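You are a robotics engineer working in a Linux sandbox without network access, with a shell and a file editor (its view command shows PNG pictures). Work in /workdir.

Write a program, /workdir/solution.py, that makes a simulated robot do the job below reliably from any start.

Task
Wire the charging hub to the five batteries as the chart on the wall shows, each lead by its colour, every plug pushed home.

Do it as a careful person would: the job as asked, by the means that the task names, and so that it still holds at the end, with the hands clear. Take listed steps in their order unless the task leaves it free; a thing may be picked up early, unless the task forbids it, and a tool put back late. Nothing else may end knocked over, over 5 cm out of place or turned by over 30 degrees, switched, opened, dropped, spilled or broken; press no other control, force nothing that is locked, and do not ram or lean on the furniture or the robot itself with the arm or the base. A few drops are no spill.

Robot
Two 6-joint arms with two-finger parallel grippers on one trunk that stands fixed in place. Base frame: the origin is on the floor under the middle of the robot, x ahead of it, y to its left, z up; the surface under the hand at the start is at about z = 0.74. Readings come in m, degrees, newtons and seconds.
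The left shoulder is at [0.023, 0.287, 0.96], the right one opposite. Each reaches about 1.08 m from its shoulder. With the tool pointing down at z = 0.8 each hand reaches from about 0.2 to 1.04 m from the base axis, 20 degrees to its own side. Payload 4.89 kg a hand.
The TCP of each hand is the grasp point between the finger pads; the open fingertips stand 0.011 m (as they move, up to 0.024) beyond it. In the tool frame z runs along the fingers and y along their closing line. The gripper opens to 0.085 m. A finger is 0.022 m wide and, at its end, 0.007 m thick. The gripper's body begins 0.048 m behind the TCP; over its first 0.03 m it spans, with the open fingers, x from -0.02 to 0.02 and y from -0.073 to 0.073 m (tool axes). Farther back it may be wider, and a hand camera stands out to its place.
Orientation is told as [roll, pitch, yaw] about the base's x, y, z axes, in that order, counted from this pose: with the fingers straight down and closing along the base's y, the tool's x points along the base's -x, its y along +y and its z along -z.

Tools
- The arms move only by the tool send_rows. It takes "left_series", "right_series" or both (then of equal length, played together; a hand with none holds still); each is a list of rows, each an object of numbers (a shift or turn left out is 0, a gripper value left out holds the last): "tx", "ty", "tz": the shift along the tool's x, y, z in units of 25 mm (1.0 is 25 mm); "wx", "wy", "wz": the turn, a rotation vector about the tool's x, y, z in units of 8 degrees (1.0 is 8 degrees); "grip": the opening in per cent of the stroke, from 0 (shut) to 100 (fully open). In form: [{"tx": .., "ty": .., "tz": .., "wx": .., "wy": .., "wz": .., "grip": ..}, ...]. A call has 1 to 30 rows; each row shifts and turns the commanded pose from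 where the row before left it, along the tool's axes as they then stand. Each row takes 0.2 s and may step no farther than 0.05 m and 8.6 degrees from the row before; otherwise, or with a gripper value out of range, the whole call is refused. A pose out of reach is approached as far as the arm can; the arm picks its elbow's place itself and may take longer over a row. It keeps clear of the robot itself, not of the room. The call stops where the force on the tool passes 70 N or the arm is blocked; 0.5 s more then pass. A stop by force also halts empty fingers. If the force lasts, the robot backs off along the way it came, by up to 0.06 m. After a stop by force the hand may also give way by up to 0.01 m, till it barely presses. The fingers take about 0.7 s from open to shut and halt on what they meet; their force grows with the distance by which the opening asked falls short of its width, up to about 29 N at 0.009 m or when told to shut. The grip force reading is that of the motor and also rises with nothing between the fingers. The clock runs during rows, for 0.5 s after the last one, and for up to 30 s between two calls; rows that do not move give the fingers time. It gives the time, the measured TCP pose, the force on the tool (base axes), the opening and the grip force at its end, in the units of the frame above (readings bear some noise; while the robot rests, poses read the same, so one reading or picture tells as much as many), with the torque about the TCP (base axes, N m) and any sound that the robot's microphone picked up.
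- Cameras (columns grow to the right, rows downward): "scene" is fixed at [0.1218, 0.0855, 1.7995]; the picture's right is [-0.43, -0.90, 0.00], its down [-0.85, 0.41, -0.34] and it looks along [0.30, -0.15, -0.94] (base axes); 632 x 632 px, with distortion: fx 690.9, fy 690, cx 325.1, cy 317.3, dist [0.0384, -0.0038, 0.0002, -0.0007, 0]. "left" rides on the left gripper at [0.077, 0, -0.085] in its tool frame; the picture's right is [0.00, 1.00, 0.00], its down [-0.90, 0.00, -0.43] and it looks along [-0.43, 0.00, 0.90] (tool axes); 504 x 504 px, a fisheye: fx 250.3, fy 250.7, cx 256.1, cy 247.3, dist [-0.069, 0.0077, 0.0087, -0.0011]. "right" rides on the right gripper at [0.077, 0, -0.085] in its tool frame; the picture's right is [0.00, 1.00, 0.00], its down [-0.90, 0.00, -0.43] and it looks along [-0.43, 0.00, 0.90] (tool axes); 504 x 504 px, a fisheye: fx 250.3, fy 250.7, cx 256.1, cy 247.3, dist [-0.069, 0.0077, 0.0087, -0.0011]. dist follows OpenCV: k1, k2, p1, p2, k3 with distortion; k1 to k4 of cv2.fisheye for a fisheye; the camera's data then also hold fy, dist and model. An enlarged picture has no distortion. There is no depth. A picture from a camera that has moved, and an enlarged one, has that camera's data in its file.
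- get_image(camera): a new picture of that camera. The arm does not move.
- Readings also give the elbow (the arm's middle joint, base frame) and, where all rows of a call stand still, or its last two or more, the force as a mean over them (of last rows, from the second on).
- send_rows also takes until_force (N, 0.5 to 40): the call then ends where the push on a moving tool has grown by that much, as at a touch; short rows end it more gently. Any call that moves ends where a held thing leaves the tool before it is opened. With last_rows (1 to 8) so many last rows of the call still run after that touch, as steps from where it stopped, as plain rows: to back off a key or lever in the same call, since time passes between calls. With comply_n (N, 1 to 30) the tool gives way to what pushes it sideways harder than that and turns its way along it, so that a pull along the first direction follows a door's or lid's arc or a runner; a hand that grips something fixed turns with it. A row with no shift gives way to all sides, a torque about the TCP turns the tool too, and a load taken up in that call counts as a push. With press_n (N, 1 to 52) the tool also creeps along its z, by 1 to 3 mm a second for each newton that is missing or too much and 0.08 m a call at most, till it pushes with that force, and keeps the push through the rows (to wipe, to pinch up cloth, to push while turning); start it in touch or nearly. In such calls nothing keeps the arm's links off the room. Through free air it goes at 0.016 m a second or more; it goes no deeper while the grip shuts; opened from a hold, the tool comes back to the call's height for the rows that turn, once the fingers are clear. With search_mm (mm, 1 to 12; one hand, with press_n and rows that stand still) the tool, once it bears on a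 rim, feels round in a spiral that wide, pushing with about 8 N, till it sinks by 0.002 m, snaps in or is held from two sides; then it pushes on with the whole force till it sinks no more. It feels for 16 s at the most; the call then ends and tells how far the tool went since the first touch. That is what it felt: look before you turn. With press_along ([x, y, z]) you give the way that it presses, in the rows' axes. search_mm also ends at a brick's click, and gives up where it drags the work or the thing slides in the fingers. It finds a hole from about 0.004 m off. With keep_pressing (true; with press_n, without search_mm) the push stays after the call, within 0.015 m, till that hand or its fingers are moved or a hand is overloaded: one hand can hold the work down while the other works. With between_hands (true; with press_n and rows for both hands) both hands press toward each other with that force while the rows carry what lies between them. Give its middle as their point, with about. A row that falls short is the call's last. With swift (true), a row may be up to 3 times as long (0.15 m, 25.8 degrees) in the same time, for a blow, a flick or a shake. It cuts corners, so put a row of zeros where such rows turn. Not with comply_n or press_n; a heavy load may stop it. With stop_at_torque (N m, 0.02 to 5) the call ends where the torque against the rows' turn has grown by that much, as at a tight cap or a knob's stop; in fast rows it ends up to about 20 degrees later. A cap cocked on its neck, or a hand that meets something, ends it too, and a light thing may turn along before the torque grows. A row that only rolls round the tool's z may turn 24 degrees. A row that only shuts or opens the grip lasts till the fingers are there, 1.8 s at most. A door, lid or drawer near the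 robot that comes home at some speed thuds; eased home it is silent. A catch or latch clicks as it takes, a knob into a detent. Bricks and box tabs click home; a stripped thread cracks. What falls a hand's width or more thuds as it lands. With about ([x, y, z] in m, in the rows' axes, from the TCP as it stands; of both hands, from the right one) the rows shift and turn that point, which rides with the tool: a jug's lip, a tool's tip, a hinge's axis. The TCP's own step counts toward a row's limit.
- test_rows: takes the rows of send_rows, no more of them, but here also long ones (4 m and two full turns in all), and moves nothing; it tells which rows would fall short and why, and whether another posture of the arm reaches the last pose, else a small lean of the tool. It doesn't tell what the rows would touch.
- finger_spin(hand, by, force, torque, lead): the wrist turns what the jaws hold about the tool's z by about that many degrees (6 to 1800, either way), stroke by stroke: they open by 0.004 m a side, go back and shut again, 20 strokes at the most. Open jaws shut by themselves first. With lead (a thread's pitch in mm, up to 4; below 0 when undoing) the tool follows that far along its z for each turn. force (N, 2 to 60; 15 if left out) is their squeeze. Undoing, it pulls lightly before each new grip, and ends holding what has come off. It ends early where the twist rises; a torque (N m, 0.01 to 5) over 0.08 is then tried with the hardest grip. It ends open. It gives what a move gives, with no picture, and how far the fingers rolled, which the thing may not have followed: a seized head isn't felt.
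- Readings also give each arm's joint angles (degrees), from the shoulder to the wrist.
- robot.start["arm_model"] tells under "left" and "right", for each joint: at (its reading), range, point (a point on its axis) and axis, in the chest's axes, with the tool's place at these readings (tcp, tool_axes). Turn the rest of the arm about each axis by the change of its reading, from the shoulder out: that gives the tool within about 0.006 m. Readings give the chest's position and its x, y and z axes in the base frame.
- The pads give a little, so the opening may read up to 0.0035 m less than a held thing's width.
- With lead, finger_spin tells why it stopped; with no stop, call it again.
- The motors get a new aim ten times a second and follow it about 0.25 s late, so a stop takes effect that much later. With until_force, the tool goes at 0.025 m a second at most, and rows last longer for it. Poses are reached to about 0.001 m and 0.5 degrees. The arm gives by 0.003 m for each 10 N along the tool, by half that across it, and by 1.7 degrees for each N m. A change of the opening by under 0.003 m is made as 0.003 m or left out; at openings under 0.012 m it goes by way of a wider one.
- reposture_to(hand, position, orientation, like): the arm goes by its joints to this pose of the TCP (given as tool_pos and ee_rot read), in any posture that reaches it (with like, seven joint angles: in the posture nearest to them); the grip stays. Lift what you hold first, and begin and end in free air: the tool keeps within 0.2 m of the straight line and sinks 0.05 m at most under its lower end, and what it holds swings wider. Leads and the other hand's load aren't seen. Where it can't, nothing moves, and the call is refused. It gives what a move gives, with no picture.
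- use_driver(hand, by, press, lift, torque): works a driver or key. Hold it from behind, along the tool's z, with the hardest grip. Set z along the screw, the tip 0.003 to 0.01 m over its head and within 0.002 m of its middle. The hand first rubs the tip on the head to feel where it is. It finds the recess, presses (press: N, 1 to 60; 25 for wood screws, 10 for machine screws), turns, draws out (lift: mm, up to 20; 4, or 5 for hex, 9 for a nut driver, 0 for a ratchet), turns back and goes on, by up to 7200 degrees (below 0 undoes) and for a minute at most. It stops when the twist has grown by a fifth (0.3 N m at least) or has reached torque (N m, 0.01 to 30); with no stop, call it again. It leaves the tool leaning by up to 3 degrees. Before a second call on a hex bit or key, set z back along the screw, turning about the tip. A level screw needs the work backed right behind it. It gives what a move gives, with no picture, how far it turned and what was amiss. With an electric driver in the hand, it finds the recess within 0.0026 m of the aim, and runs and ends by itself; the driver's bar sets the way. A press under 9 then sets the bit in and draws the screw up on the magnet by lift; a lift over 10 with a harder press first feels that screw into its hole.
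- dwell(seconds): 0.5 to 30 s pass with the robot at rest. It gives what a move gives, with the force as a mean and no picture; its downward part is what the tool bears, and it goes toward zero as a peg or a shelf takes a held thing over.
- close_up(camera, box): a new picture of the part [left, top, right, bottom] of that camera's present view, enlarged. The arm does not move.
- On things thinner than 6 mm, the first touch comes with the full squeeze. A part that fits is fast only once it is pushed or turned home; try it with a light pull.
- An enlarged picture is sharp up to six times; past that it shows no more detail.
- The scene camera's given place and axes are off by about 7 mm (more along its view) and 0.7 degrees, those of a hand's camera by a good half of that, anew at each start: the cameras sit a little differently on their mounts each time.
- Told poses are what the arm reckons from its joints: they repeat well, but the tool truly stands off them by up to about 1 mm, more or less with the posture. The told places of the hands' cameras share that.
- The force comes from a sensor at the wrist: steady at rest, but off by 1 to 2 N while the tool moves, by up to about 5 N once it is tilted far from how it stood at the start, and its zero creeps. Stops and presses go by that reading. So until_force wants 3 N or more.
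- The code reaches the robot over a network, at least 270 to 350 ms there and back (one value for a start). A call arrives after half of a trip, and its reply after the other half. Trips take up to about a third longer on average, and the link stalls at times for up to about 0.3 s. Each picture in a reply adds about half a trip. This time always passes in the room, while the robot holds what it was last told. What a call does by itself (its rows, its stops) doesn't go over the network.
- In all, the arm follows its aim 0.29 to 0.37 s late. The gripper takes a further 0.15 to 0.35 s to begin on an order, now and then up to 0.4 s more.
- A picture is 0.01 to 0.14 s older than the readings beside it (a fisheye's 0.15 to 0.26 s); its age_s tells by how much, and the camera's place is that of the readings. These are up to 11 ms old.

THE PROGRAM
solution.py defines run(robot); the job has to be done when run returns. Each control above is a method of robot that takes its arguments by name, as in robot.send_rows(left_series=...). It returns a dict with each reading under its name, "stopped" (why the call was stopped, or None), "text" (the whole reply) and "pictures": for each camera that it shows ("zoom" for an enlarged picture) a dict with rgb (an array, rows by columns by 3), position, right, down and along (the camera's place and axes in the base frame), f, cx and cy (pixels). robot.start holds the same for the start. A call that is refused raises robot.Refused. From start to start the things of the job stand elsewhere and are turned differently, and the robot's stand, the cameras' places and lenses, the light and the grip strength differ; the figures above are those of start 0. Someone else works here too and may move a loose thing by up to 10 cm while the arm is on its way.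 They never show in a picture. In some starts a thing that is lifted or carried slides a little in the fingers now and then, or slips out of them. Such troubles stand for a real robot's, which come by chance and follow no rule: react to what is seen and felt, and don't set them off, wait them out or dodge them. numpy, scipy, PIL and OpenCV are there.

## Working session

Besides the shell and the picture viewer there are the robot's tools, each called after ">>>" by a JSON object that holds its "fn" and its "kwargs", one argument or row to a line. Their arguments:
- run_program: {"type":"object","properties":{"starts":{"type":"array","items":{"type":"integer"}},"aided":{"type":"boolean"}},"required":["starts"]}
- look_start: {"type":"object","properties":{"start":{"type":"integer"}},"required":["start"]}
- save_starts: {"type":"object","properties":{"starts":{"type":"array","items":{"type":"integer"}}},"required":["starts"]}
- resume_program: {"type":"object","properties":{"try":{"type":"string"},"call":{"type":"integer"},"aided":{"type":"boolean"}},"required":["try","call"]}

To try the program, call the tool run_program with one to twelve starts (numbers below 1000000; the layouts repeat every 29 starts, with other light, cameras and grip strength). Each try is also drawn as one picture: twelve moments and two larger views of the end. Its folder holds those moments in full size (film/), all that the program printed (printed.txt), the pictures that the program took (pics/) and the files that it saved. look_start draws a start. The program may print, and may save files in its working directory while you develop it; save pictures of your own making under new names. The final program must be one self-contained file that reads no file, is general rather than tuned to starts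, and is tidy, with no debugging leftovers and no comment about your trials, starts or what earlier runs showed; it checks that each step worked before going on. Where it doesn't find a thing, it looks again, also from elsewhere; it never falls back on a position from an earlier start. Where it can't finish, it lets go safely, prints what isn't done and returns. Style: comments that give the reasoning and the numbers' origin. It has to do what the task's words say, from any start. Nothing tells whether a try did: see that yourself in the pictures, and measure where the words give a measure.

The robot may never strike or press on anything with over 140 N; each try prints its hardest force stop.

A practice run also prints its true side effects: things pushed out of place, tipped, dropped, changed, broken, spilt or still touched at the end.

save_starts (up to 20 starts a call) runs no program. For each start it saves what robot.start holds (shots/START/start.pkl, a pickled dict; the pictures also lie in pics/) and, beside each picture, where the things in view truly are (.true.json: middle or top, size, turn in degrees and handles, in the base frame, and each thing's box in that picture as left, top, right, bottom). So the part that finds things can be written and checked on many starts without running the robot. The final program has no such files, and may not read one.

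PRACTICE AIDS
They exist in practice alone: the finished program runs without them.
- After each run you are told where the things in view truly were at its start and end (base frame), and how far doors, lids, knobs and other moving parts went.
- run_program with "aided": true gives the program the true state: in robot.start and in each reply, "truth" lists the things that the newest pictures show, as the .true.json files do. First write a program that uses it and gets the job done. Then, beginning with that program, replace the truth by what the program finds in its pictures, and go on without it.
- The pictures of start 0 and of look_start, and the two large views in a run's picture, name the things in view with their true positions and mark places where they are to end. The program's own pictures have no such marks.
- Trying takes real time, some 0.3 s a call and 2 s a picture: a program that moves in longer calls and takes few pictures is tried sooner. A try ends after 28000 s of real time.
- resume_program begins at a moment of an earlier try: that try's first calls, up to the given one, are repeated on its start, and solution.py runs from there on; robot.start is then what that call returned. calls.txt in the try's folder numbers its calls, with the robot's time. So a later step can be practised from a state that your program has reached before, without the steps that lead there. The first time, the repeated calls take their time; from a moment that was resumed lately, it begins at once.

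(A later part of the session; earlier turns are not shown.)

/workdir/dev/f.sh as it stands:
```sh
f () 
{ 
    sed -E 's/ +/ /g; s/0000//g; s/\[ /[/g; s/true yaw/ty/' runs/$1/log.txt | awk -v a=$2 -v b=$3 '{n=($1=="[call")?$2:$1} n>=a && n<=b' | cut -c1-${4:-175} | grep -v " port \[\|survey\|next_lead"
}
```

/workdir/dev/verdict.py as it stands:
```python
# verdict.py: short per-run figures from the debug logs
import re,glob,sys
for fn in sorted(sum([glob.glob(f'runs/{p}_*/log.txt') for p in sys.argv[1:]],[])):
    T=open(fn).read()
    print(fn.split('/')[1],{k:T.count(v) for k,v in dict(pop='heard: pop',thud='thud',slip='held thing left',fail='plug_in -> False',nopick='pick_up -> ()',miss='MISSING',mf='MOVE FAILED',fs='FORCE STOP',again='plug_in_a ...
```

>>> {"fn": "run_program", "kwargs": {
  "starts": [126,119,124,125,127,133,134,137,139,141,143,129],
  "aided": true
}}

```text
start 126: the program ran to its end; ended at 565 s after 306 calls; force stops 0; side effects: none; picture: runs/049_start126/film.png
truly, at the start (base frame, m): red lead middle [0.362, -0.107, 0.743]; red wide plug middle [0.324, 0.164, 0.744], turned 8.0 degrees; red small plug middle [0.4, -0.377, 0.744], turned -172.0 degrees; blue lead middle [0.259, -0.279, 0.742]; blue wide plug middle [0.225, -0.013, 0.744], turned -3.0 degrees; blue small plug middle [0.299, -0.546, 0.744], turned -174.0 degrees; yellow lead middle [0.367, -0.187, 0.742]; yellow wide plug middle [0.356, 0.087, 0.744], turned 3.0 degrees; yellow small plug middle [0.379, -0.46, 0.744], turned -178.0 degrees; green lead middle [0.274, -0.2, 0.743]; green wide plug middle [0.29, 0.073, 0.745], turned 5.0 degrees; green small plug middle [0.246, -0.472, 0.744], turned 175.0 degrees; orange lead middle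 [0.289, -0.036, 0.743]; orange wide plug middle [0.319, 0.236, 0.744], turned -8.0 degrees; orange small plug middle [0.271, -0.309, 0.747], turned -178.0 degrees
truly, at the end (base frame, m): red lead middle [0.325, -0.121, 0.754]; red wide plug middle [0.426, 0.071, 0.776], turned -90.0 degrees; red small plug middle [0.425, -0.315, 0.776], turned -90.0 degrees; blue lead middle [0.304, -0.122, 0.755]; blue wide plug middle [0.427, 0.033, 0.776], turned -90.0 degrees; blue small plug middle [0.425, -0.203, 0.775], turned -90.0 degrees; yellow lead middle [0.343, -0.214, 0.752]; yellow wide plug middle [0.427, -0.005, 0.776], turned -90.0 degrees; yellow small plug middle [0.425, -0.427, 0.776], turned -90.0 degrees; green lead middle [0.295, -0.153, 0.754]; green wide plug middle [0.427, -0.043, 0.776], turned -90.0 degrees; green small plug middle [0.425, -0.259, 0.776], turned -90.0 degrees; orange lead middle [0.306, -0.203, 0.755]; orange wide plug middle [0.427, -0.081, 0.776], turned -90.0 degrees; orange small plug middle [0.425, -0.371, 0.776], turned -90.0 degrees
home 10 steps 16 drags 0 tows 0 putdowns 2 asides 2 snaps 10 pops 0 failedmoves 0 real 1237
   [call 127 t 230.2] STOPPED stopped in row 1 (right hand): the held thing left the tool; the commanded pose is now the measured one

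start 119: the program ran to its end; ended at 519 s after 300 calls; force stops 0; side effects: none; picture: runs/049_start119/film.png
truly, at the start (base frame, m): red lead middle [0.354, 0.098, 0.743]; red wide plug middle [0.269, 0.359, 0.744], turned 19.0 degrees; red small plug middle [0.429, -0.164, 0.745], turned -169.0 degrees; blue lead middle [0.238, -0.135, 0.742]; blue wide plug middle [0.24, 0.14, 0.744], turned 0.0 degrees; blue small plug middle [0.237, -0.408, 0.744], turned 180.0 degrees; yellow lead middle [0.412, 0.015, 0.742]; yellow wide plug middle [0.424, 0.287, 0.744], turned -2.0 degrees; yellow small plug middle [0.392, -0.254, 0.744], turned -173.0 degrees; green lead middle [0.346, -0.063, 0.742]; green wide plug middle [0.307, 0.208, 0.744], turned 8.0 degrees; green small plug middle [0.384, -0.334, 0.744], turned -172.0 degrees; orange lead middle [0.262, 0.016, 0.743]; orange wide plug middle [0.334, 0.27, 0.746], turned -42.0 degrees; orange small plug middle [0.245, -0.255, 0.744], turned 174.0 degrees
truly, at the end (base frame, m): red lead middle [0.325, -0.021, 0.754]; red wide plug middle [0.426, 0.171, 0.776], turned -90.0 degrees; red small plug middle [0.425, -0.215, 0.776], turned -90.0 degrees; blue lead middle [0.292, 0.015, 0.755]; blue wide plug middle [0.426, 0.133, 0.776], turned -90.0 degrees; blue small plug middle [0.425, -0.103, 0.776], turned -90.0 degrees; yellow lead middle [0.344, -0.113, 0.752]; yellow wide plug middle [0.426, 0.095, 0.776], turned -90.0 degrees; yellow small plug middle [0.425, -0.327, 0.776], turned -90.0 degrees; green lead middle [0.301, -0.085, 0.754]; green wide plug middle [0.426, 0.057, 0.776], turned -90.0 degrees; green small plug middle [0.425, -0.159, 0.776], turned -90.0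 degrees; orange lead middle [0.299, -0.123, 0.755]; orange wide plug middle [0.426, 0.019, 0.776], turned -90.0 degrees; orange small plug middle [0.425, -0.271, 0.776], turned -90.0 degrees
home 10 steps 12 drags 2 tows 0 putdowns 2 asides 2 snaps 10 pops 0 failedmoves 0 real 1175

start 124: the program ran to its end; ended at 539 s after 304 calls; force stops 0; side effects: none; picture: runs/049_start124/film.png
truly, at the start (base frame, m): red lead middle [0.401, 0.193, 0.742]; red wide plug middle [0.402, 0.467, 0.744], turned 0.0 degrees; red small plug middle [0.401, -0.08, 0.744], turned 180.0 degrees; blue lead middle [0.208, 0.01, 0.742]; blue wide plug middle [0.208, 0.285, 0.744], turned 0.0 degrees; blue small plug middle [0.208, -0.263, 0.744], turned -180.0 degrees; yellow lead middle [0.423, 0.027, 0.742]; yellow wide plug middle [0.418, 0.301, 0.744], turned 1.0 degrees; yellow small plug middle [0.428, -0.246, 0.744], turned -179.0 degrees; green lead middle [0.339, 0.058, 0.742]; green wide plug middle [0.358, 0.332, 0.744], turned -4.0 degrees; green small plug middle [0.319, -0.214, 0.744], turned 176.0 degrees; orange lead middle [0.321, 0.131, 0.742]; orange wide plug middle [0.327, 0.405, 0.744], turned -1.0 degrees; orange small plug middle [0.314, -0.142, 0.744], turned 179.0 degrees
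truly, at the end (base frame, m): red lead middle [0.326, 0.077, 0.752]; red wide plug middle [0.427, 0.271, 0.776], turned -90.0 degrees; red small plug middle [0.425, -0.115, 0.776], turned -90.0 degrees; blue lead middle [0.293, 0.116, 0.755]; blue wide plug middle [0.426, 0.233, 0.776], turned -90.0 degrees; blue small plug middle [0.425, -0.003, 0.776], turned -90.0 degrees; yellow lead middle [0.342, -0.015, 0.755]; yellow wide plug middle [0.426, 0.195, 0.776], turned -90.0 degrees; yellow small plug middle [0.425, -0.227, 0.776], turned -90.0 degrees; green lead middle [0.293, 0.042, 0.752]; green wide plug middle [0.427, 0.157, 0.776], turned -90.0 degrees; green small plug middle [0.425, -0.059, 0.776], turned -90.0 degrees; orange lead middle [0.3, -0.028, 0.754]; orange wide plug middle [0.427, 0.119, 0.776], turned -90.0 degrees; orange small plug middle [0.425, -0.171, 0.776], turned -90.0 degrees
home 10 steps 16 drags 2 tows 0 putdowns 2 asides 2 snaps 10 pops 0 failedmoves 0 real 1160

start 125: the program ran to its end; ended at 554 s after 320 calls; force stops 0; side effects: none; picture: runs/049_start125/film.png
truly, at the start (base frame, m): red lead middle [0.38, 0.149, 0.742]; red wide plug middle [0.349, 0.422, 0.744], turned 6.0 degrees; red small plug middle [0.411, -0.122, 0.745], turned 179.0 degrees; blue lead middle [0.216, -0.021, 0.742]; blue wide plug middle [0.232, 0.253, 0.744], turned -3.0 degrees; blue small plug middle [0.201, -0.294, 0.744], turned 177.0 degrees; yellow lead middle [0.406, -0.062, 0.742]; yellow wide plug middle [0.403, 0.207, 0.744], turned 11.0 degrees; yellow small plug middle [0.388, -0.33, 0.744], turned -180.0 degrees; green lead middle [0.337, 0.051, 0.743]; green wide plug middle [0.389, 0.32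, 0.745], turned -19.0 degrees; green small plug middle [0.307, -0.22, 0.744], turned 174.0 degrees; orange lead middle [0.266, 0.057, 0.742]; orange wide plug middle [0.259, 0.331, 0.744], turned 1.0 degrees; orange small plug middle [0.273, -0.216, 0.744], turned -179.0 degrees
truly, at the end (base frame, m): red lead middle [0.325, 0.08, 0.753]; red wide plug middle [0.427, 0.271, 0.776], turned -90.0 degrees; red small plug middle [0.425, -0.115, 0.776], turned -90.0 degrees; blue lead middle [0.302, 0.085, 0.754]; blue wide plug middle [0.426, 0.233, 0.776], turned -90.0 degrees; blue small plug middle [0.425, -0.003, 0.775], turned -90.0 degrees; yellow lead middle [0.343, -0.016, 0.752]; yellow wide plug middle [0.427, 0.195, 0.776], turned -90.0 degrees; yellow small plug middle [0.425, -0.227, 0.775], turned -90.0 degrees; green lead middle [0.292, 0.041, 0.754]; green wide plug middle [0.426, 0.157, 0.776], turned -90.0 degrees; green small plug middle [0.425, -0.059, 0.776], turned -90.0 degrees; orange lead middle [0.303, -0.009, 0.754]; orange wide plug middle [0.427, 0.119, 0.776], turned -90.0 degrees; orange small plug middle [0.425, -0.171, 0.776], turned -90.0 degrees
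home 10 steps 14 drags 2 tows 1 putdowns 1 asides 1 snaps 10 pops 0 failedmoves 0 real 1258

start 127: the program ran to its end; ended at 657 s after 376 calls; force stops 0; side effects: none; picture: runs/049_start127/film.png
truly, at the start (base frame, m): red lead middle [0.431, -0.148, 0.742]; red wide plug middle [0.431, 0.126, 0.744], turned 0.0 degrees; red small plug middle [0.433, -0.422, 0.744], turned -180.0 degrees; blue lead middle [0.319, -0.062, 0.742]; blue wide plug middle [0.326, 0.212, 0.744], turned -2.0 degrees; blue small plug middle [0.312, -0.336, 0.744], turned 178.0 degrees; yellow lead middle [0.356, -0.13, 0.742]; yellow wide plug middle [0.351, 0.144, 0.744], turned 2.0 degrees; yellow small plug middle [0.35, -0.403, 0.744], turned 176.0 degrees; green lead middle [0.38, -0.195, 0.742]; green wide plug middle [0.395, 0.079, 0.744], turned -3.0 degrees; green small plug middle [0.365, -0.468, 0.744], turned 177.0 degrees; orange lead middle [0.236, -0.073, 0.742]; orange wide plug middle [0.214, 0.2, 0.744], turned 5.0 degrees; orange small plug middle [0.259, -0.346, 0.744], turned -175.0 degrees
truly, at the end (base frame, m): red lead middle [0.325, -0.073, 0.754]; red wide plug middle [0.426, 0.121, 0.776], turned -89.0 degrees; red small plug middle [0.425, -0.265, 0.776], turned -90.0 degrees; blue lead middle [0.294, -0.038, 0.753]; blue wide plug middle [0.426, 0.083, 0.776], turned -90.0 degrees; blue small plug middle [0.425, -0.153, 0.776], turned -90.0 degrees; yellow lead middle [0.339, -0.167, 0.76]; yellow wide plug middle [0.426, 0.045, 0.776], turned -89.0 degrees; yellow small plug middle [0.425, -0.377, 0.776], turned -90.0 degrees; green lead middle [0.32, -0.148, 0.754]; green wide plug middle [0.426, 0.007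, 0.776], turned -90.0 degrees; green small plug middle [0.425, -0.209, 0.776], turned -90.0 degrees; orange lead middle [0.299, -0.175, 0.755]; orange wide plug middle [0.427, -0.031, 0.776], turned -90.0 degrees; orange small plug middle [0.425, -0.321, 0.776], turned -90.0 degrees
home 10 steps 23 drags 3 tows 1 putdowns 3 asides 2 snaps 10 pops 0 failedmoves 0 real 1487

start 133: the program ran to its end; ended at 435 s after 252 calls; force stops 0; side effects: none; picture: runs/049_start133/film.png
truly, at the start (base frame, m): red lead middle [0.362, 0.097, 0.743]; red wide plug middle [0.334, 0.368, 0.744], turned 4.0 degrees; red small plug middle [0.395, -0.173, 0.744], turned -175.0 degrees; blue lead middle [0.251, -0.03, 0.742]; blue wide plug middle [0.233, 0.244, 0.744], turned 9.0 degrees; blue small plug middle [0.263, -0.303, 0.744], turned -178.0 degrees; yellow lead middle [0.35, 0.021, 0.743]; yellow wide plug middle [0.372, 0.294, 0.744], turned -7.0 degrees; yellow small plug middle [0.329, -0.251, 0.744], turned 175.0 degrees; green lead middle [0.344, 0.111, 0.743]; green wide plug middle [0.398, 0.378, 0.744], turned -8.0 degrees; green small plug middle [0.303, -0.157, 0.744], turned 169.0 degrees; orange lead middle [0.259, 0.134, 0.742]; orange wide plug middle [0.24, 0.406, 0.744], turned 8.0 degrees; orange small plug middle [0.268, -0.138, 0.744], turned 178.0 degrees
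truly, at the end (base frame, m): red lead middle [0.325, 0.077, 0.753]; red wide plug middle [0.426, 0.271, 0.776], turned -90.0 degrees; red small plug middle [0.425, -0.115, 0.776], turned -90.0 degrees; blue lead middle [0.294, 0.11, 0.755]; blue wide plug middle [0.427, 0.233, 0.776], turned -90.0 degrees; blue small plug middle [0.425, -0.003, 0.776], turned -90.0 degrees; yellow lead middle [0.343, -0.014, 0.755]; yellow wide plug middle [0.427, 0.195, 0.776], turned -90.0 degrees; yellow small plug middle [0.425, -0.227, 0.776], turned -90.0 degrees; green lead middle [0.302, 0.04, 0.753]; green wide plug middle [0.426, 0.157, 0.776], turned -90.0 degrees; green small plug middle [0.425, -0.059, 0.776], turned -90.0 degrees; orange lead middle [0.299, -0.028, 0.756]; orange wide plug middle [0.426, 0.119, 0.776], turned -90.0 degrees; orange small plug middle [0.425, -0.171, 0.776], turned -90.0 degrees
home 10 steps 11 drags 0 tows 0 putdowns 0 asides 0 snaps 10 pops 0 failedmoves 0 real 952

start 134: the program ran to its end; ended at 561 s after 311 calls; force stops 0; side effects: none; picture: runs/049_start134/film.png
truly, at the start (base frame, m): red lead middle [0.355, 0.118, 0.743]; red wide plug middle [0.305, 0.388, 0.744], turned 11.0 degrees; red small plug middle [0.407, -0.149, 0.744], turned -176.0 degrees; blue lead middle [0.331, -0.027, 0.744]; blue wide plug middle [0.374, 0.241, 0.744], turned 1.0 degrees; blue small plug middle [0.254, -0.287, 0.744], turned 170.0 degrees; yellow lead middle [0.38, 0.005, 0.742]; yellow wide plug middle [0.393, 0.278, 0.744], turned -4.0 degrees; yellow small plug middle [0.37, -0.265, 0.744], turned -180.0 degrees; green lead middle [0.273, 0.056, 0.742]; green wide plug middle [0.218, 0.322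, 0.744], turned 1.0 degrees; green small plug middle [0.334, -0.207, 0.744], turned -179.0 degrees; orange lead middle [0.258, 0.044, 0.743]; orange wide plug middle [0.288, 0.315, 0.744], turned -4.0 degrees; orange small plug middle [0.245, -0.227, 0.744], turned 175.0 degrees
truly, at the end (base frame, m): red lead middle [0.326, 0.078, 0.752]; red wide plug middle [0.427, 0.271, 0.776], turned -90.0 degrees; red small plug middle [0.425, -0.115, 0.776], turned -90.0 degrees; blue lead middle [0.295, 0.11, 0.753]; blue wide plug middle [0.426, 0.233, 0.776], turned -90.0 degrees; blue small plug middle [0.425, -0.003, 0.776], turned -90.0 degrees; yellow lead middle [0.346, -0.015, 0.752]; yellow wide plug middle [0.426, 0.195, 0.776], turned -90.0 degrees; yellow small plug middle [0.425, -0.227, 0.776], turned -90.0 degrees; green lead middle [0.291, 0.04, 0.755]; green wide plug middle [0.427, 0.157, 0.776], turned -90.0 degrees; green small plug middle [0.425, -0.059, 0.776], turned -90.0 degrees; orange lead middle [0.299, -0.023, 0.755]; orange wide plug middle [0.426, 0.119, 0.776], turned -90.0 degrees; orange small plug middle [0.425, -0.171, 0.775], turned -90.0 degrees
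home 10 steps 11 drags 1 tows 0 putdowns 2 asides 1 snaps 10 pops 0 failedmoves 0 real 1279

start 137: the program ran to its end; ended at 549 s after 299 calls; force stops 0; side effects: none; picture: runs/049_start137/film.png
truly, at the start (base frame, m): red lead middle [0.41, 0.008, 0.742]; red wide plug middle [0.398, 0.282, 0.744], turned 2.0 degrees; red small plug middle [0.422, -0.265, 0.744], turned -177.0 degrees; blue lead middle [0.247, -0.183, 0.742]; blue wide plug middle [0.207, 0.089, 0.744], turned 9.0 degrees; blue small plug middle [0.29, -0.453, 0.744], turned -171.0 degrees; yellow lead middle [0.378, -0.138, 0.742]; yellow wide plug middle [0.379, 0.136, 0.744], turned 4.0 degrees; yellow small plug middle [0.367, -0.411, 0.744], turned 177.0 degrees; green lead middle [0.313, -0.095, 0.742]; green wide plug middle [0.301, 0.18, 0.744], turned 3.0 degrees; green small plug middle [0.325, -0.368, 0.744], turned -178.0 degrees; orange lead middle [0.262, -0.083, 0.742]; orange wide plug middle [0.228, 0.188, 0.744], turned 5.0 degrees; orange small plug middle [0.34, -0.341, 0.745], turned -151.0 degrees
truly, at the end (base frame, m): red lead middle [0.333, -0.02, 0.752]; red wide plug middle [0.426, 0.171, 0.776], turned -90.0 degrees; red small plug middle [0.425, -0.215, 0.776], turned -90.0 degrees; blue lead middle [0.293, 0.012, 0.754]; blue wide plug middle [0.426, 0.133, 0.776], turned -90.0 degrees; blue small plug middle [0.425, -0.103, 0.776], turned -90.0 degrees; yellow lead middle [0.34, -0.113, 0.753]; yellow wide plug middle [0.426, 0.095, 0.776], turned -90.0 degrees; yellow small plug middle [0.425, -0.327, 0.776], turned -90.0 degrees; green lead middle [0.301, -0.086, 0.754]; green wide plug middle [0.427, 0.057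, 0.776], turned -90.0 degrees; green small plug middle [0.425, -0.159, 0.776], turned -90.0 degrees; orange lead middle [0.299, -0.122, 0.754]; orange wide plug middle [0.426, 0.019, 0.776], turned -90.0 degrees; orange small plug middle [0.425, -0.271, 0.776], turned -90.0 degrees
home 10 steps 17 drags 2 tows 0 putdowns 2 asides 1 snaps 10 pops 0 failedmoves 0 real 1123
   [call 252 t 465.2] STOPPED stopped in row 5 (right hand): the held thing left the tool; the commanded pose is now the measured one

start 139: the program ran to its end; ended at 579 s after 344 calls; force stops 0; side effects: none; picture: runs/049_start139/film.png
truly, at the start (base frame, m): red lead middle [0.413, -0.169, 0.742]; red wide plug middle [0.422, 0.105, 0.744], turned -2.0 degrees; red small plug middle [0.404, -0.442, 0.744], turned 178.0 degrees; blue lead middle [0.222, -0.16, 0.742]; blue wide plug middle [0.23, 0.114, 0.744], turned -3.0 degrees; blue small plug middle [0.215, -0.433, 0.744], turned 178.0 degrees; yellow lead middle [0.371, -0.037, 0.742]; yellow wide plug middle [0.392, 0.236, 0.744], turned -4.0 degrees; yellow small plug middle [0.35, -0.31, 0.744], turned 176.0 degrees; green lead middle [0.313, -0.196, 0.743]; green wide plug middle [0.247, 0.066, 0.745], turned 29.0 degrees; green small plug middle [0.337, -0.467, 0.744], turned -176.0 degrees; orange lead middle [0.291, -0.02, 0.742]; orange wide plug middle [0.324, 0.252, 0.744], turned -7.0 degrees; orange small plug middle [0.259, -0.291, 0.744], turned 173.0 degrees
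truly, at the end (base frame, m): red lead middle [0.33, -0.073, 0.751]; red wide plug middle [0.426, 0.121, 0.776], turned -90.0 degrees; red small plug middle [0.425, -0.265, 0.776], turned -90.0 degrees; blue lead middle [0.346, -0.032, 0.757]; blue wide plug middle [0.426, 0.083, 0.776], turned -90.0 degrees; blue small plug middle [0.425, -0.153, 0.776], turned -90.0 degrees; yellow lead middle [0.343, -0.165, 0.754]; yellow wide plug middle [0.426, 0.045, 0.776], turned -90.0 degrees; yellow small plug middle [0.425, -0.377, 0.776], turned -90.0 degrees; green lead middle [0.299, -0.131, 0.754]; green wide plug middle [0.427, 0.007, 0.776], turned -90.0 degrees; green small plug middle [0.425, -0.209, 0.776], turned -90.0 degrees; orange lead middle [0.302, -0.166, 0.752]; orange wide plug middle [0.427, -0.031, 0.776], turned -90.0 degrees; orange small plug middle [0.425, -0.321, 0.775], turned -90.0 degrees
home 10 steps 19 drags 2 tows 1 putdowns 0 asides 0 snaps 10 pops 0 failedmoves 0 real 1265
   [call 60 t 88.9] STOPPED stopped in row 1 (left hand): the held thing left the tool; the commanded pose is now the measured one
   [call 254 t 441.7] STOPPED stopped in row 1 (right hand): the held thing left the tool; the commanded pose is now the measured one

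start 141: the program ran to its end; ended at 549 s after 310 calls; force stops 0; side effects: none; picture: runs/049_start141/film.png
truly, at the start (base frame, m): red lead middle [0.373, 0.001, 0.742]; red wide plug middle [0.369, 0.276, 0.744], turned 1.0 degrees; red small plug middle [0.378, -0.272, 0.744], turned -179.0 degrees; blue lead middle [0.311, -0.049, 0.742]; blue wide plug middle [0.317, 0.226, 0.744], turned -1.0 degrees; blue small plug middle [0.308, -0.322, 0.744], turned 179.0 degrees; yellow lead middle [0.412, -0.074, 0.742]; yellow wide plug middle [0.428, 0.2, 0.744], turned -3.0 degrees; yellow small plug middle [0.397, -0.347, 0.744], turned 177.0 degrees; green lead middle [0.321, -0.152, 0.743]; green wide plug middle [0.256, 0.111, 0.744], turned 26.0 degrees; green small plug middle [0.348, -0.423, 0.744], turned -175.0 degrees; orange lead middle [0.206, -0.004, 0.742]; orange wide plug middle [0.207, 0.27, 0.744], turned 0.0 degrees; orange small plug middle [0.206, -0.277, 0.744], turned 180.0 degrees
truly, at the end (base frame, m): red lead middle [0.332, -0.062, 0.751]; red wide plug middle [0.426, 0.121, 0.776], turned -90.0 degrees; red small plug middle [0.425, -0.265, 0.775], turned -90.0 degrees; blue lead middle [0.297, -0.053, 0.753]; blue wide plug middle [0.427, 0.083, 0.776], turned -90.0 degrees; blue small plug middle [0.425, -0.153, 0.776], turned -90.0 degrees; yellow lead middle [0.342, -0.164, 0.754]; yellow wide plug middle [0.427, 0.045, 0.776], turned -90.0 degrees; yellow small plug middle [0.425, -0.377, 0.776], turned -90.0 degrees; green lead middle [0.293, -0.082, 0.754]; green wide plug middle [0.427, 0.007, 0.776], turned -90.0 degrees; green small plug middle [0.425, -0.209, 0.776], turned -90.0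 degrees; orange lead middle [0.299, -0.175, 0.756]; orange wide plug middle [0.426, -0.031, 0.776], turned -90.0 degrees; orange small plug middle [0.425, -0.321, 0.776], turned -90.0 degrees
home 10 steps 13 drags 0 tows 0 putdowns 3 asides 0 snaps 10 pops 0 failedmoves 0 real 1281
   [call 49 t 69.4] STOPPED stopped in row 5 (right hand): the held thing left the tool; the commanded pose is now the measured one

start 143: the program ran to its end; ended at 652 s after 386 calls; force stops 0; side effects: none; picture: runs/049_start143/film.png
truly, at the start (base frame, m): red lead middle [0.421, 0.058, 0.742]; red wide plug middle [0.43, 0.332, 0.744], turned -2.0 degrees; red small plug middle [0.426, -0.215, 0.744], turned -172.0 degrees; blue lead middle [0.219, -0.081, 0.742]; blue wide plug middle [0.219, 0.194, 0.744], turned 0.0 degrees; blue small plug middle [0.219, -0.354, 0.744], turned -180.0 degrees; yellow lead middle [0.393, -0.028, 0.742]; yellow wide plug middle [0.361, 0.245, 0.744], turned 7.0 degrees; yellow small plug middle [0.425, -0.299, 0.744], turned -173.0 degrees; green lead middle [0.312, -0.176, 0.742]; green wide plug middle [0.291, 0.098, 0.744], turned 4.0 degrees; green small plug middle [0.333, -0.449, 0.744], turned -176.0 degrees; orange lead middle [0.263, 0.034, 0.742]; orange wide plug middle [0.277, 0.308, 0.744], turned -3.0 degrees; orange small plug middle [0.249, -0.239, 0.744], turned 177.0 degrees
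truly, at the end (base frame, m): red lead middle [0.333, -0.068, 0.752]; red wide plug middle [0.426, 0.121, 0.776], turned -90.0 degrees; red small plug middle [0.425, -0.265, 0.776], turned -90.0 degrees; blue lead middle [0.292, -0.031, 0.756]; blue wide plug middle [0.426, 0.083, 0.776], turned -90.0 degrees; blue small plug middle [0.425, -0.153, 0.776], turned -90.0 degrees; yellow lead middle [0.34, -0.166, 0.753]; yellow wide plug middle [0.426, 0.045, 0.776], turned -90.0 degrees; yellow small plug middle [0.425, -0.377, 0.776], turned -90.0 degrees; green lead middle [0.291, -0.1, 0.754]; green wide plug middle [0.426, 0.007, 0.776], turned -90.0 degrees; green small plug middle [0.425, -0.209, 0.776], turned -90.0 degrees; orange lead middle [0.3, -0.179, 0.755]; orange wide plug middle [0.427, -0.031, 0.776], turned -90.0 degrees; orange small plug middle [0.425, -0.321, 0.776], turned -90.0 degrees
home 10 steps 20 drags 2 tows 1 putdowns 1 asides 0 snaps 10 pops 0 failedmoves 14 real 1311
   [call 244 t 459.0] STOPPED stopped in row 1 (right hand): the held thing left the tool; the commanded pose is now the measured one

start 129: the program ran to its end; ended at 655 s after 358 calls; force stops 0; side effects: none; picture: runs/049_start129/film.png
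truly, at the start (base frame, m): red lead middle [0.354, -0.028, 0.742]; red wide plug middle [0.346, 0.247, 0.744], turned 2.0 degrees; red small plug middle [0.361, -0.301, 0.744], turned -178.0 degrees; blue lead middle [0.3, -0.249, 0.742]; blue wide plug middle [0.248, 0.019, 0.745], turned 23.0 degrees; blue small plug middle [0.336, -0.52, 0.744], turned -173.0 degrees; yellow lead middle [0.424, -0.118, 0.742]; yellow wide plug middle [0.422, 0.157, 0.744], turned 0.0 degrees; yellow small plug middle [0.427, -0.391, 0.744], turned -180.0 degrees; green lead middle [0.31, -0.135, 0.743]; green wide plug middle [0.269, 0.136, 0.745], turned 8.0 degrees; green small plug middle [0.351, -0.405, 0.744], turned -172.0 degrees; orange lead middle [0.272, -0.024, 0.742]; orange wide plug middle [0.286, 0.25, 0.744], turned -3.0 degrees; orange small plug middle [0.257, -0.297, 0.744], turned 177.0 degrees
truly, at the end (base frame, m): red lead middle [0.375, -0.121, 0.753]; red wide plug middle [0.476, 0.071, 0.776], turned -90.0 degrees; red small plug middle [0.475, -0.315, 0.776], turned -90.0 degrees; blue lead middle [0.344, -0.091, 0.754]; blue wide plug middle [0.476, 0.033, 0.776], turned -90.0 degrees; blue small plug middle [0.475, -0.203, 0.776], turned -90.0 degrees; yellow lead middle [0.385, -0.218, 0.755]; yellow wide plug middle [0.476, -0.006, 0.776], turned -87.0 degrees; yellow small plug middle [0.475, -0.427, 0.776], turned -90.0 degrees; green lead middle [0.341, -0.158, 0.756]; green wide plug middle [0.476, -0.043, 0.776], turned -90.0 degrees; green small plug middle [0.475, -0.259, 0.776], turned -90.0 degrees; orange lead middle [0.349, -0.228, 0.756]; orange wide plug middle [0.476, -0.081, 0.776], turned -90.0 degrees; orange small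 plug middle [0.475, -0.371, 0.776], turned -90.0 degrees
home 10 steps 12 drags 0 tows 1 putdowns 4 asides 3 snaps 11 pops 1 failedmoves 0 real 1377
```

```bash
cd /workdir; python dev/verdict.py 049; . dev/f.sh; f 049_start143 225 330 | grep -v "tip \[\|fit v" | cut -c1-180 | head -70
```

```text
049_start119 {}
049_start124 {}
049_start125 {}
049_start126 {'slip': 1, 'nopick': 1, 'tip': 1}
049_start127 {'nopick': 1}
049_start129 {'pop': 1, 'fail': 1, 'again': 1}
049_start133 {}
049_start134 {'fail': 1}
049_start137 {'slip': 1, 'nopick': 1}
049_start139 {'slip': 2, 'nopick': 2}
049_start141 {'slip': 1, 'fail': 1}
049_start143 {'slip': 1, 'nopick': 7, 'miss': 6, 'mf': 14}
 226 423.5 carry -> True <[404. -319.5 796.7] [-0.2 -3.4 0.3]>
 [call 231 t 433.9] ['heard: snap']
 234 438.4 plug_in -> True
 237 440.6 move_aside <blue small [220. -354.4 746. ] a[-90. 0. -0.]>
 240 447.6 loose v055_examine <blue small [219.6 -356. 744.4] a[-89.6 -0.3 0.7]> 0.7900 err [0.5 0. 0.4] ty -89. tilt 90 (0.7400, 0.7490)
 243 456.7 touch_down -> 0.0003 right <[222.8 -348.9 768.3] [-114.6 0. 30. ]>
 [call 244 t 459.0] STOPPED stopped in row 1 (right hand): the held thing left the tool; the commanded pose is now the measured one
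 244 459.0 light -> 0.0140 asked 0.0130 force 1.9000
 246 462.3 move_aside -> False
 246 462.3 drag_out <blue small [220. -354.4 746. ] a[-90. 0. -0.]>
 246 462.3 drag_out -> False
 246 462.3 tow <blue small [220. -354.4 746. ] a[-90. 0. -0.]>
 247 464.1 MOVE FAILED make_room right <[226.5 -448.9 865.6] [-114.8 0. 30. ]> <[226.5 -618.4 865.2] [-114.7 0.1 30. ]> [0.6 1. -0.2]
 248 464.1 NO REACH left <[245.5 -278.4 768. ] [-150. 0. 0.]> (row 4, 5, 6, 7, 8 (row 4: the arm would meet the other arm; short by 0.064 m and 11.0 degrees; no clear posture 
 249 465.8 MOVE FAILED make_room right <[226.2 -449.2 865.4] [-114.7 0.1 30.1]> <[226.5 -607.4 865.6] [-114.8 0. 30. ]> [0.4 1. 0.3]
 250 465.8 NO REACH left <[234.6 -267.4 768. ] [-120. 0. 0.]> (row 4, 5, 6, 7 (row 4: the arm would meet the other arm; short by 0.064 m and 11.0 degrees; no clear posture rea
 251 467.4 MOVE FAILED make_room right <[226.2 -449.2 865.4] [-114.7 0.1 30.1]> <[226.2 -604.6 865.4] [-114.7 0.1 30.1]> [0.3 1.2 0. ]
 252 467.4 NO REACH left <[244. -264.6 768. ] [-146. 0. 0.]> (row 4, 5, 6, 7, 8 (row 4: the arm would meet the other arm; short by 0.057 m and 10.0 degrees; no clear posture r
 253 469.0 MOVE FAILED make_room right <[226.2 -449.2 865.4] [-114.7 0.1 30.1]> <[226.2 -594.4 865.4] [-114.7 0.1 30.1]> [0.3 1.2 0. ]
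 254 469.0 NO REACH left <[232.3 -254.4 768. ] [-116. 0. 0.]> (row 4, 5, 6, 7 (row 4: the arm would meet the other arm; short by 0.057 m and 10.0 degrees; another posture of t
 255 470.7 MOVE FAILED make_room right <[226.2 -449.2 865.4] [-114.7 0.1 30.1]> <[226.2 -603.4 865.4] [-114.7 0.1 30.1]> [0.5 1. 0.2]
 256 470.7 NO REACH left <[219.6 -263.4 768. ] [-90. 0. 0.]> (row 4, 5, 6 (row 4: the arm would meet the other arm; short by 0.064 m and 11.0 degrees; no clear posture reaches
 257 472.3 MOVE FAILED make_room right <[226.2 -449.2 865.4] [-114.7 0.1 30.1]> <[226.2 -573.4 865.4] [-114.7 0.1 30.1]> [0.4 0.9 0.1]
 258 472.3 NO REACH left <[219.6 -233.4 768. ] [-90. 0. 0.]> (row 4, 5, 6 (row 4: the arm would meet the other arm; short by 0.064 m and 11.0 degrees; another posture of the a
 259 474.0 MOVE FAILED make_room right <[226.2 -449.2 865.4] [-114.7 0.1 30.1]> <[226.2 -591.5 865.4] [-114.7 0.1 30.1]> [0.2 1.1 0. ]
 260 474.0 NO REACH left <[217.1 -251.5 768. ] [-86. 0. 0.]> (row 4, 5, 6 (row 4: the arm would meet the other arm; short by 0.057 m and 10.0 degrees; another posture of the a
 261 475.6 MOVE FAILED make_room right <[226.2 -449.2 865.4] [-114.7 0.1 30.1]> <[226.2 -533.4 865.4] [-114.7 0.1 30.1]> [0.4 1.1 0.2]
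 262 475.6 NO REACH left <[219.6 -193.4 768. ] [-90. 0. 0.]> (row 4, 5, 6 (row 4: the arm would meet the other arm; short by 0.064 m and 11.0 degrees; another posture of the a
 262 475.6 tow -> False
 262 475.6 pick_up (<blue wide [218.2 192.9 746. ] a[93. 0. 0.]>)
 265 480.5 loose v056_examine <blue wide [218.2 191.2 744.5] a[87.9 0. -0.1]> 0.8900 err [0.2 0.7 0.5] ty 88. tilt 90 (0.7400, 0.7490)
 268 487.1 touch_down -> -0.0004 left <[218. 185.2 764. ] [87.9 0. 0. ]>
 269 488.7 light -> 0.0172 asked 0.0170 force 0.
 270 490.4 close -> 0.0168 24.7000 z -0.1000
 271 492.3 pick_up -> ((left, <blue wide [6. 0. -19.4] a[-0. -0. -0.2]>, <blue wide [218.2 191.2 744.5] a[87.9 0. -0.1]>))
 271 492.3 plug_in left <blue wide [6. 0. -19.4] a[-0. -0. -0.2]>
 273 497.1 carry -> True <[399.5 83.6 796. ] [0.1 0. 0.2]>
 [call 278 t 507.9] ['heard: snap']
 281 512.5 plug_in -> True
 288 514.0 move_aside <blue small [221.3 -367.1 746. ] a[-90. 0. -0.]>
 288 514.0 move_aside -> False
 288 514.0 drag_out <blue small [221.3 -367.1 746. ] a[-90. 0. -0.]>
 288 514.0 drag_out -> False
 288 514.0 tow <blue small [221.3 -367.1 746. ] a[-90. 0. -0.]>
 288 514.0 tow -> False
 288 514.0 pick_up (<blue small [221.3 -367.1 746. ] a[-90. 0. -0.]>)
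 288 514.0 pick_up -> ()
 291 521.7 move_aside <blue small [221.3 -367.1 746. ] a[-90. 0. -0.]>
 291 521.7 move_aside -> False
 291 521.7 drag_out <blue small [221.3 -367.1 746. ] a[-90. 0. -0.]>
 291 521.7 drag_out -> False
 291 521.7 tow <blue small [221.3 -367.1 746. ] a[-90. 0. -0.]>
 291 521.7 tow -> False
 291 521.7 pick_up (<blue small [221.3 -367.1 746. ] a[-90. 0. -0.]>)
 291 521.7 pick_up -> ()
 294 525.0 tow <blue small [221. -367.1 746. ] a[-93. 0. -0.]>
 294 525.0 tow -> False
 294 525.0 drag_out <blue small [221. -367.1 746. ] a[-93. 0. -0.]>
 294 525.0 drag_out -> False
 294 525.0 move_aside <blue small [221. -367.1 746. ] a[-93. 0. -0.]>
 294 525.0 move_aside -> False
 294 525.0 pick_up (<blue small [221. -367.1 746. ] a[-93. 0. -0.]>)
 294 525.0 pick_up -> ()
 297 528.4 move_aside <blue small [221. -367. 746.] a[-93. 0. -0.]>
 297 528.4 move_aside -> False
 297 528.4 drag_out <blue small [221. -367. 746.] a[-93. 0. -0.]>
 297 528.4 drag_out -> False
 297 528.4 tow <blue small [221. -367. 746.] a[-93. 0. -0.]>
 297 528.4 tow -> False
 297 528.4 pick_up (<blue small [221. -367. 746.] a[-93. 0. -0.]>)
```

```bash
cd /workdir; grep "check_port <yellow\|pop\|again" runs/049_start129/log.txt | cut -c1-200 | sed 's/  */ /g'; cat runs/049_start129/printed.txt | tail -3; ls runs/049_start129/*.jpg | tail -22 | xargs -n1 basename | tr '\n' ' '
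```

```text
 319 594.1 fit v068_check_port <yellow wide [477.8 -6.9 777. ] a[ 3.1 -0.2 2.7]> 0.9200 moved [ 3.7 -0.1 1.1] err [ 1.3 -1. 0.9] true yaw 3.0000 tilt 90 (0.7710, 0.7810)
 326 594.1 fit v075_check_port <yellow small [ 475.9 -424.4 774. ] a[-12.3 0.1 0.1]> 0.8500 moved [ 3.3 -0.2 -1.1] err [-0.1 -0.9 -2. ] true yaw -13.0000 tilt 90 (0.7710, 0.7810)
 326 594.1 plug_in_again <yellow small [ 475.9 -424.4 774. ] a[-12.3 0.1 0.1]>
 [call 334 t 617.9] ['heard: pop']
 345 640.3 plug_in_again -> None
 350 644.6 fit v079_check_port <yellow wide [477.7 -6.9 776.9] a[ 3.1 -0.3 2.5]> 0.9000 moved [3.6 0. 1. ] err [ 1.2 -0.9 0.9] true yaw 3.0000 tilt 90 (0.7710, 0.7810)
 357 644.6 fit v086_check_port <yellow small [ 476.6 -427.9 774.8] a[-0.1 1.3 -0.8]> 0.8300 moved [ 4.4 -0.6 -0.5] err [-0.4 -0.9 -1.2] true yaw 0.0000 tilt 90 (0.7710, 0.7810)
home 10 steps 12 drags 0 tows 1 putdowns 4 asides 3 snaps 11 pops 1 failedmoves 0 real 1377
v065_measure_hold.jpg v066_check_port.jpg v067_check_port.jpg v068_check_port.jpg v069_check_port.jpg v070_check_port.jpg v071_check_port.jpg v072_check_port.jpg v073_check_port.jpg v074_check_port.jpg v075_check_port.jpg v076_measure_hold.jpg v077_check_port.jpg v078_check_port.jpg v079_check_port.jpg v080_check_port.jpg v081_check_port.jpg v082_check_port.jpg v083_check_port.jpg v084_check_port.jpg v085_check_port.jpg v086_check_port.jpg 
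```

```bash
cd /workdir; ls; ls dev; wc -l dev/src/*.py; cat dev/build.sh
```

```text
__pycache__
dev
montage.py
pics
runs
shots
solution.py
start0
v
brief.sh
build.sh
cover.py
dbg.py
dbg0.py
e1.py
e10.py
e11.py
e12.py
e13.py
e14.py
e2.py
e3.py
e4.py
e5.py
e6.py
e7.py
e8.py
e9.py
exp1.py
exphead.py
explib.py
f.sh
lint.py
mkresume.sh
mont.py
off.py
order.py
pushes.py
resume.py
resume_tpl.py
shapes.py
short.sh
slips.py
src
src_011
src_013
src_023
src_030
src_032
src_034
src_042
src_043
src_045
src_049
stations.pkl
sub.py
t1.py
t2.py
tops.py
verdict.py
  370 dev/src/p1_base.py
  136 dev/src/p2_station.py
  358 dev/src/p3_plugs.py
  915 dev/src/p4_job.py
 1779 total
#!/bin/bash
# build.sh [extra files]: solution.py = the parts (+ debugging or experiment files)
cd /workdir; cat dev/src/p*.py "$@" > solution.py; python -m py_compile solution.py
```

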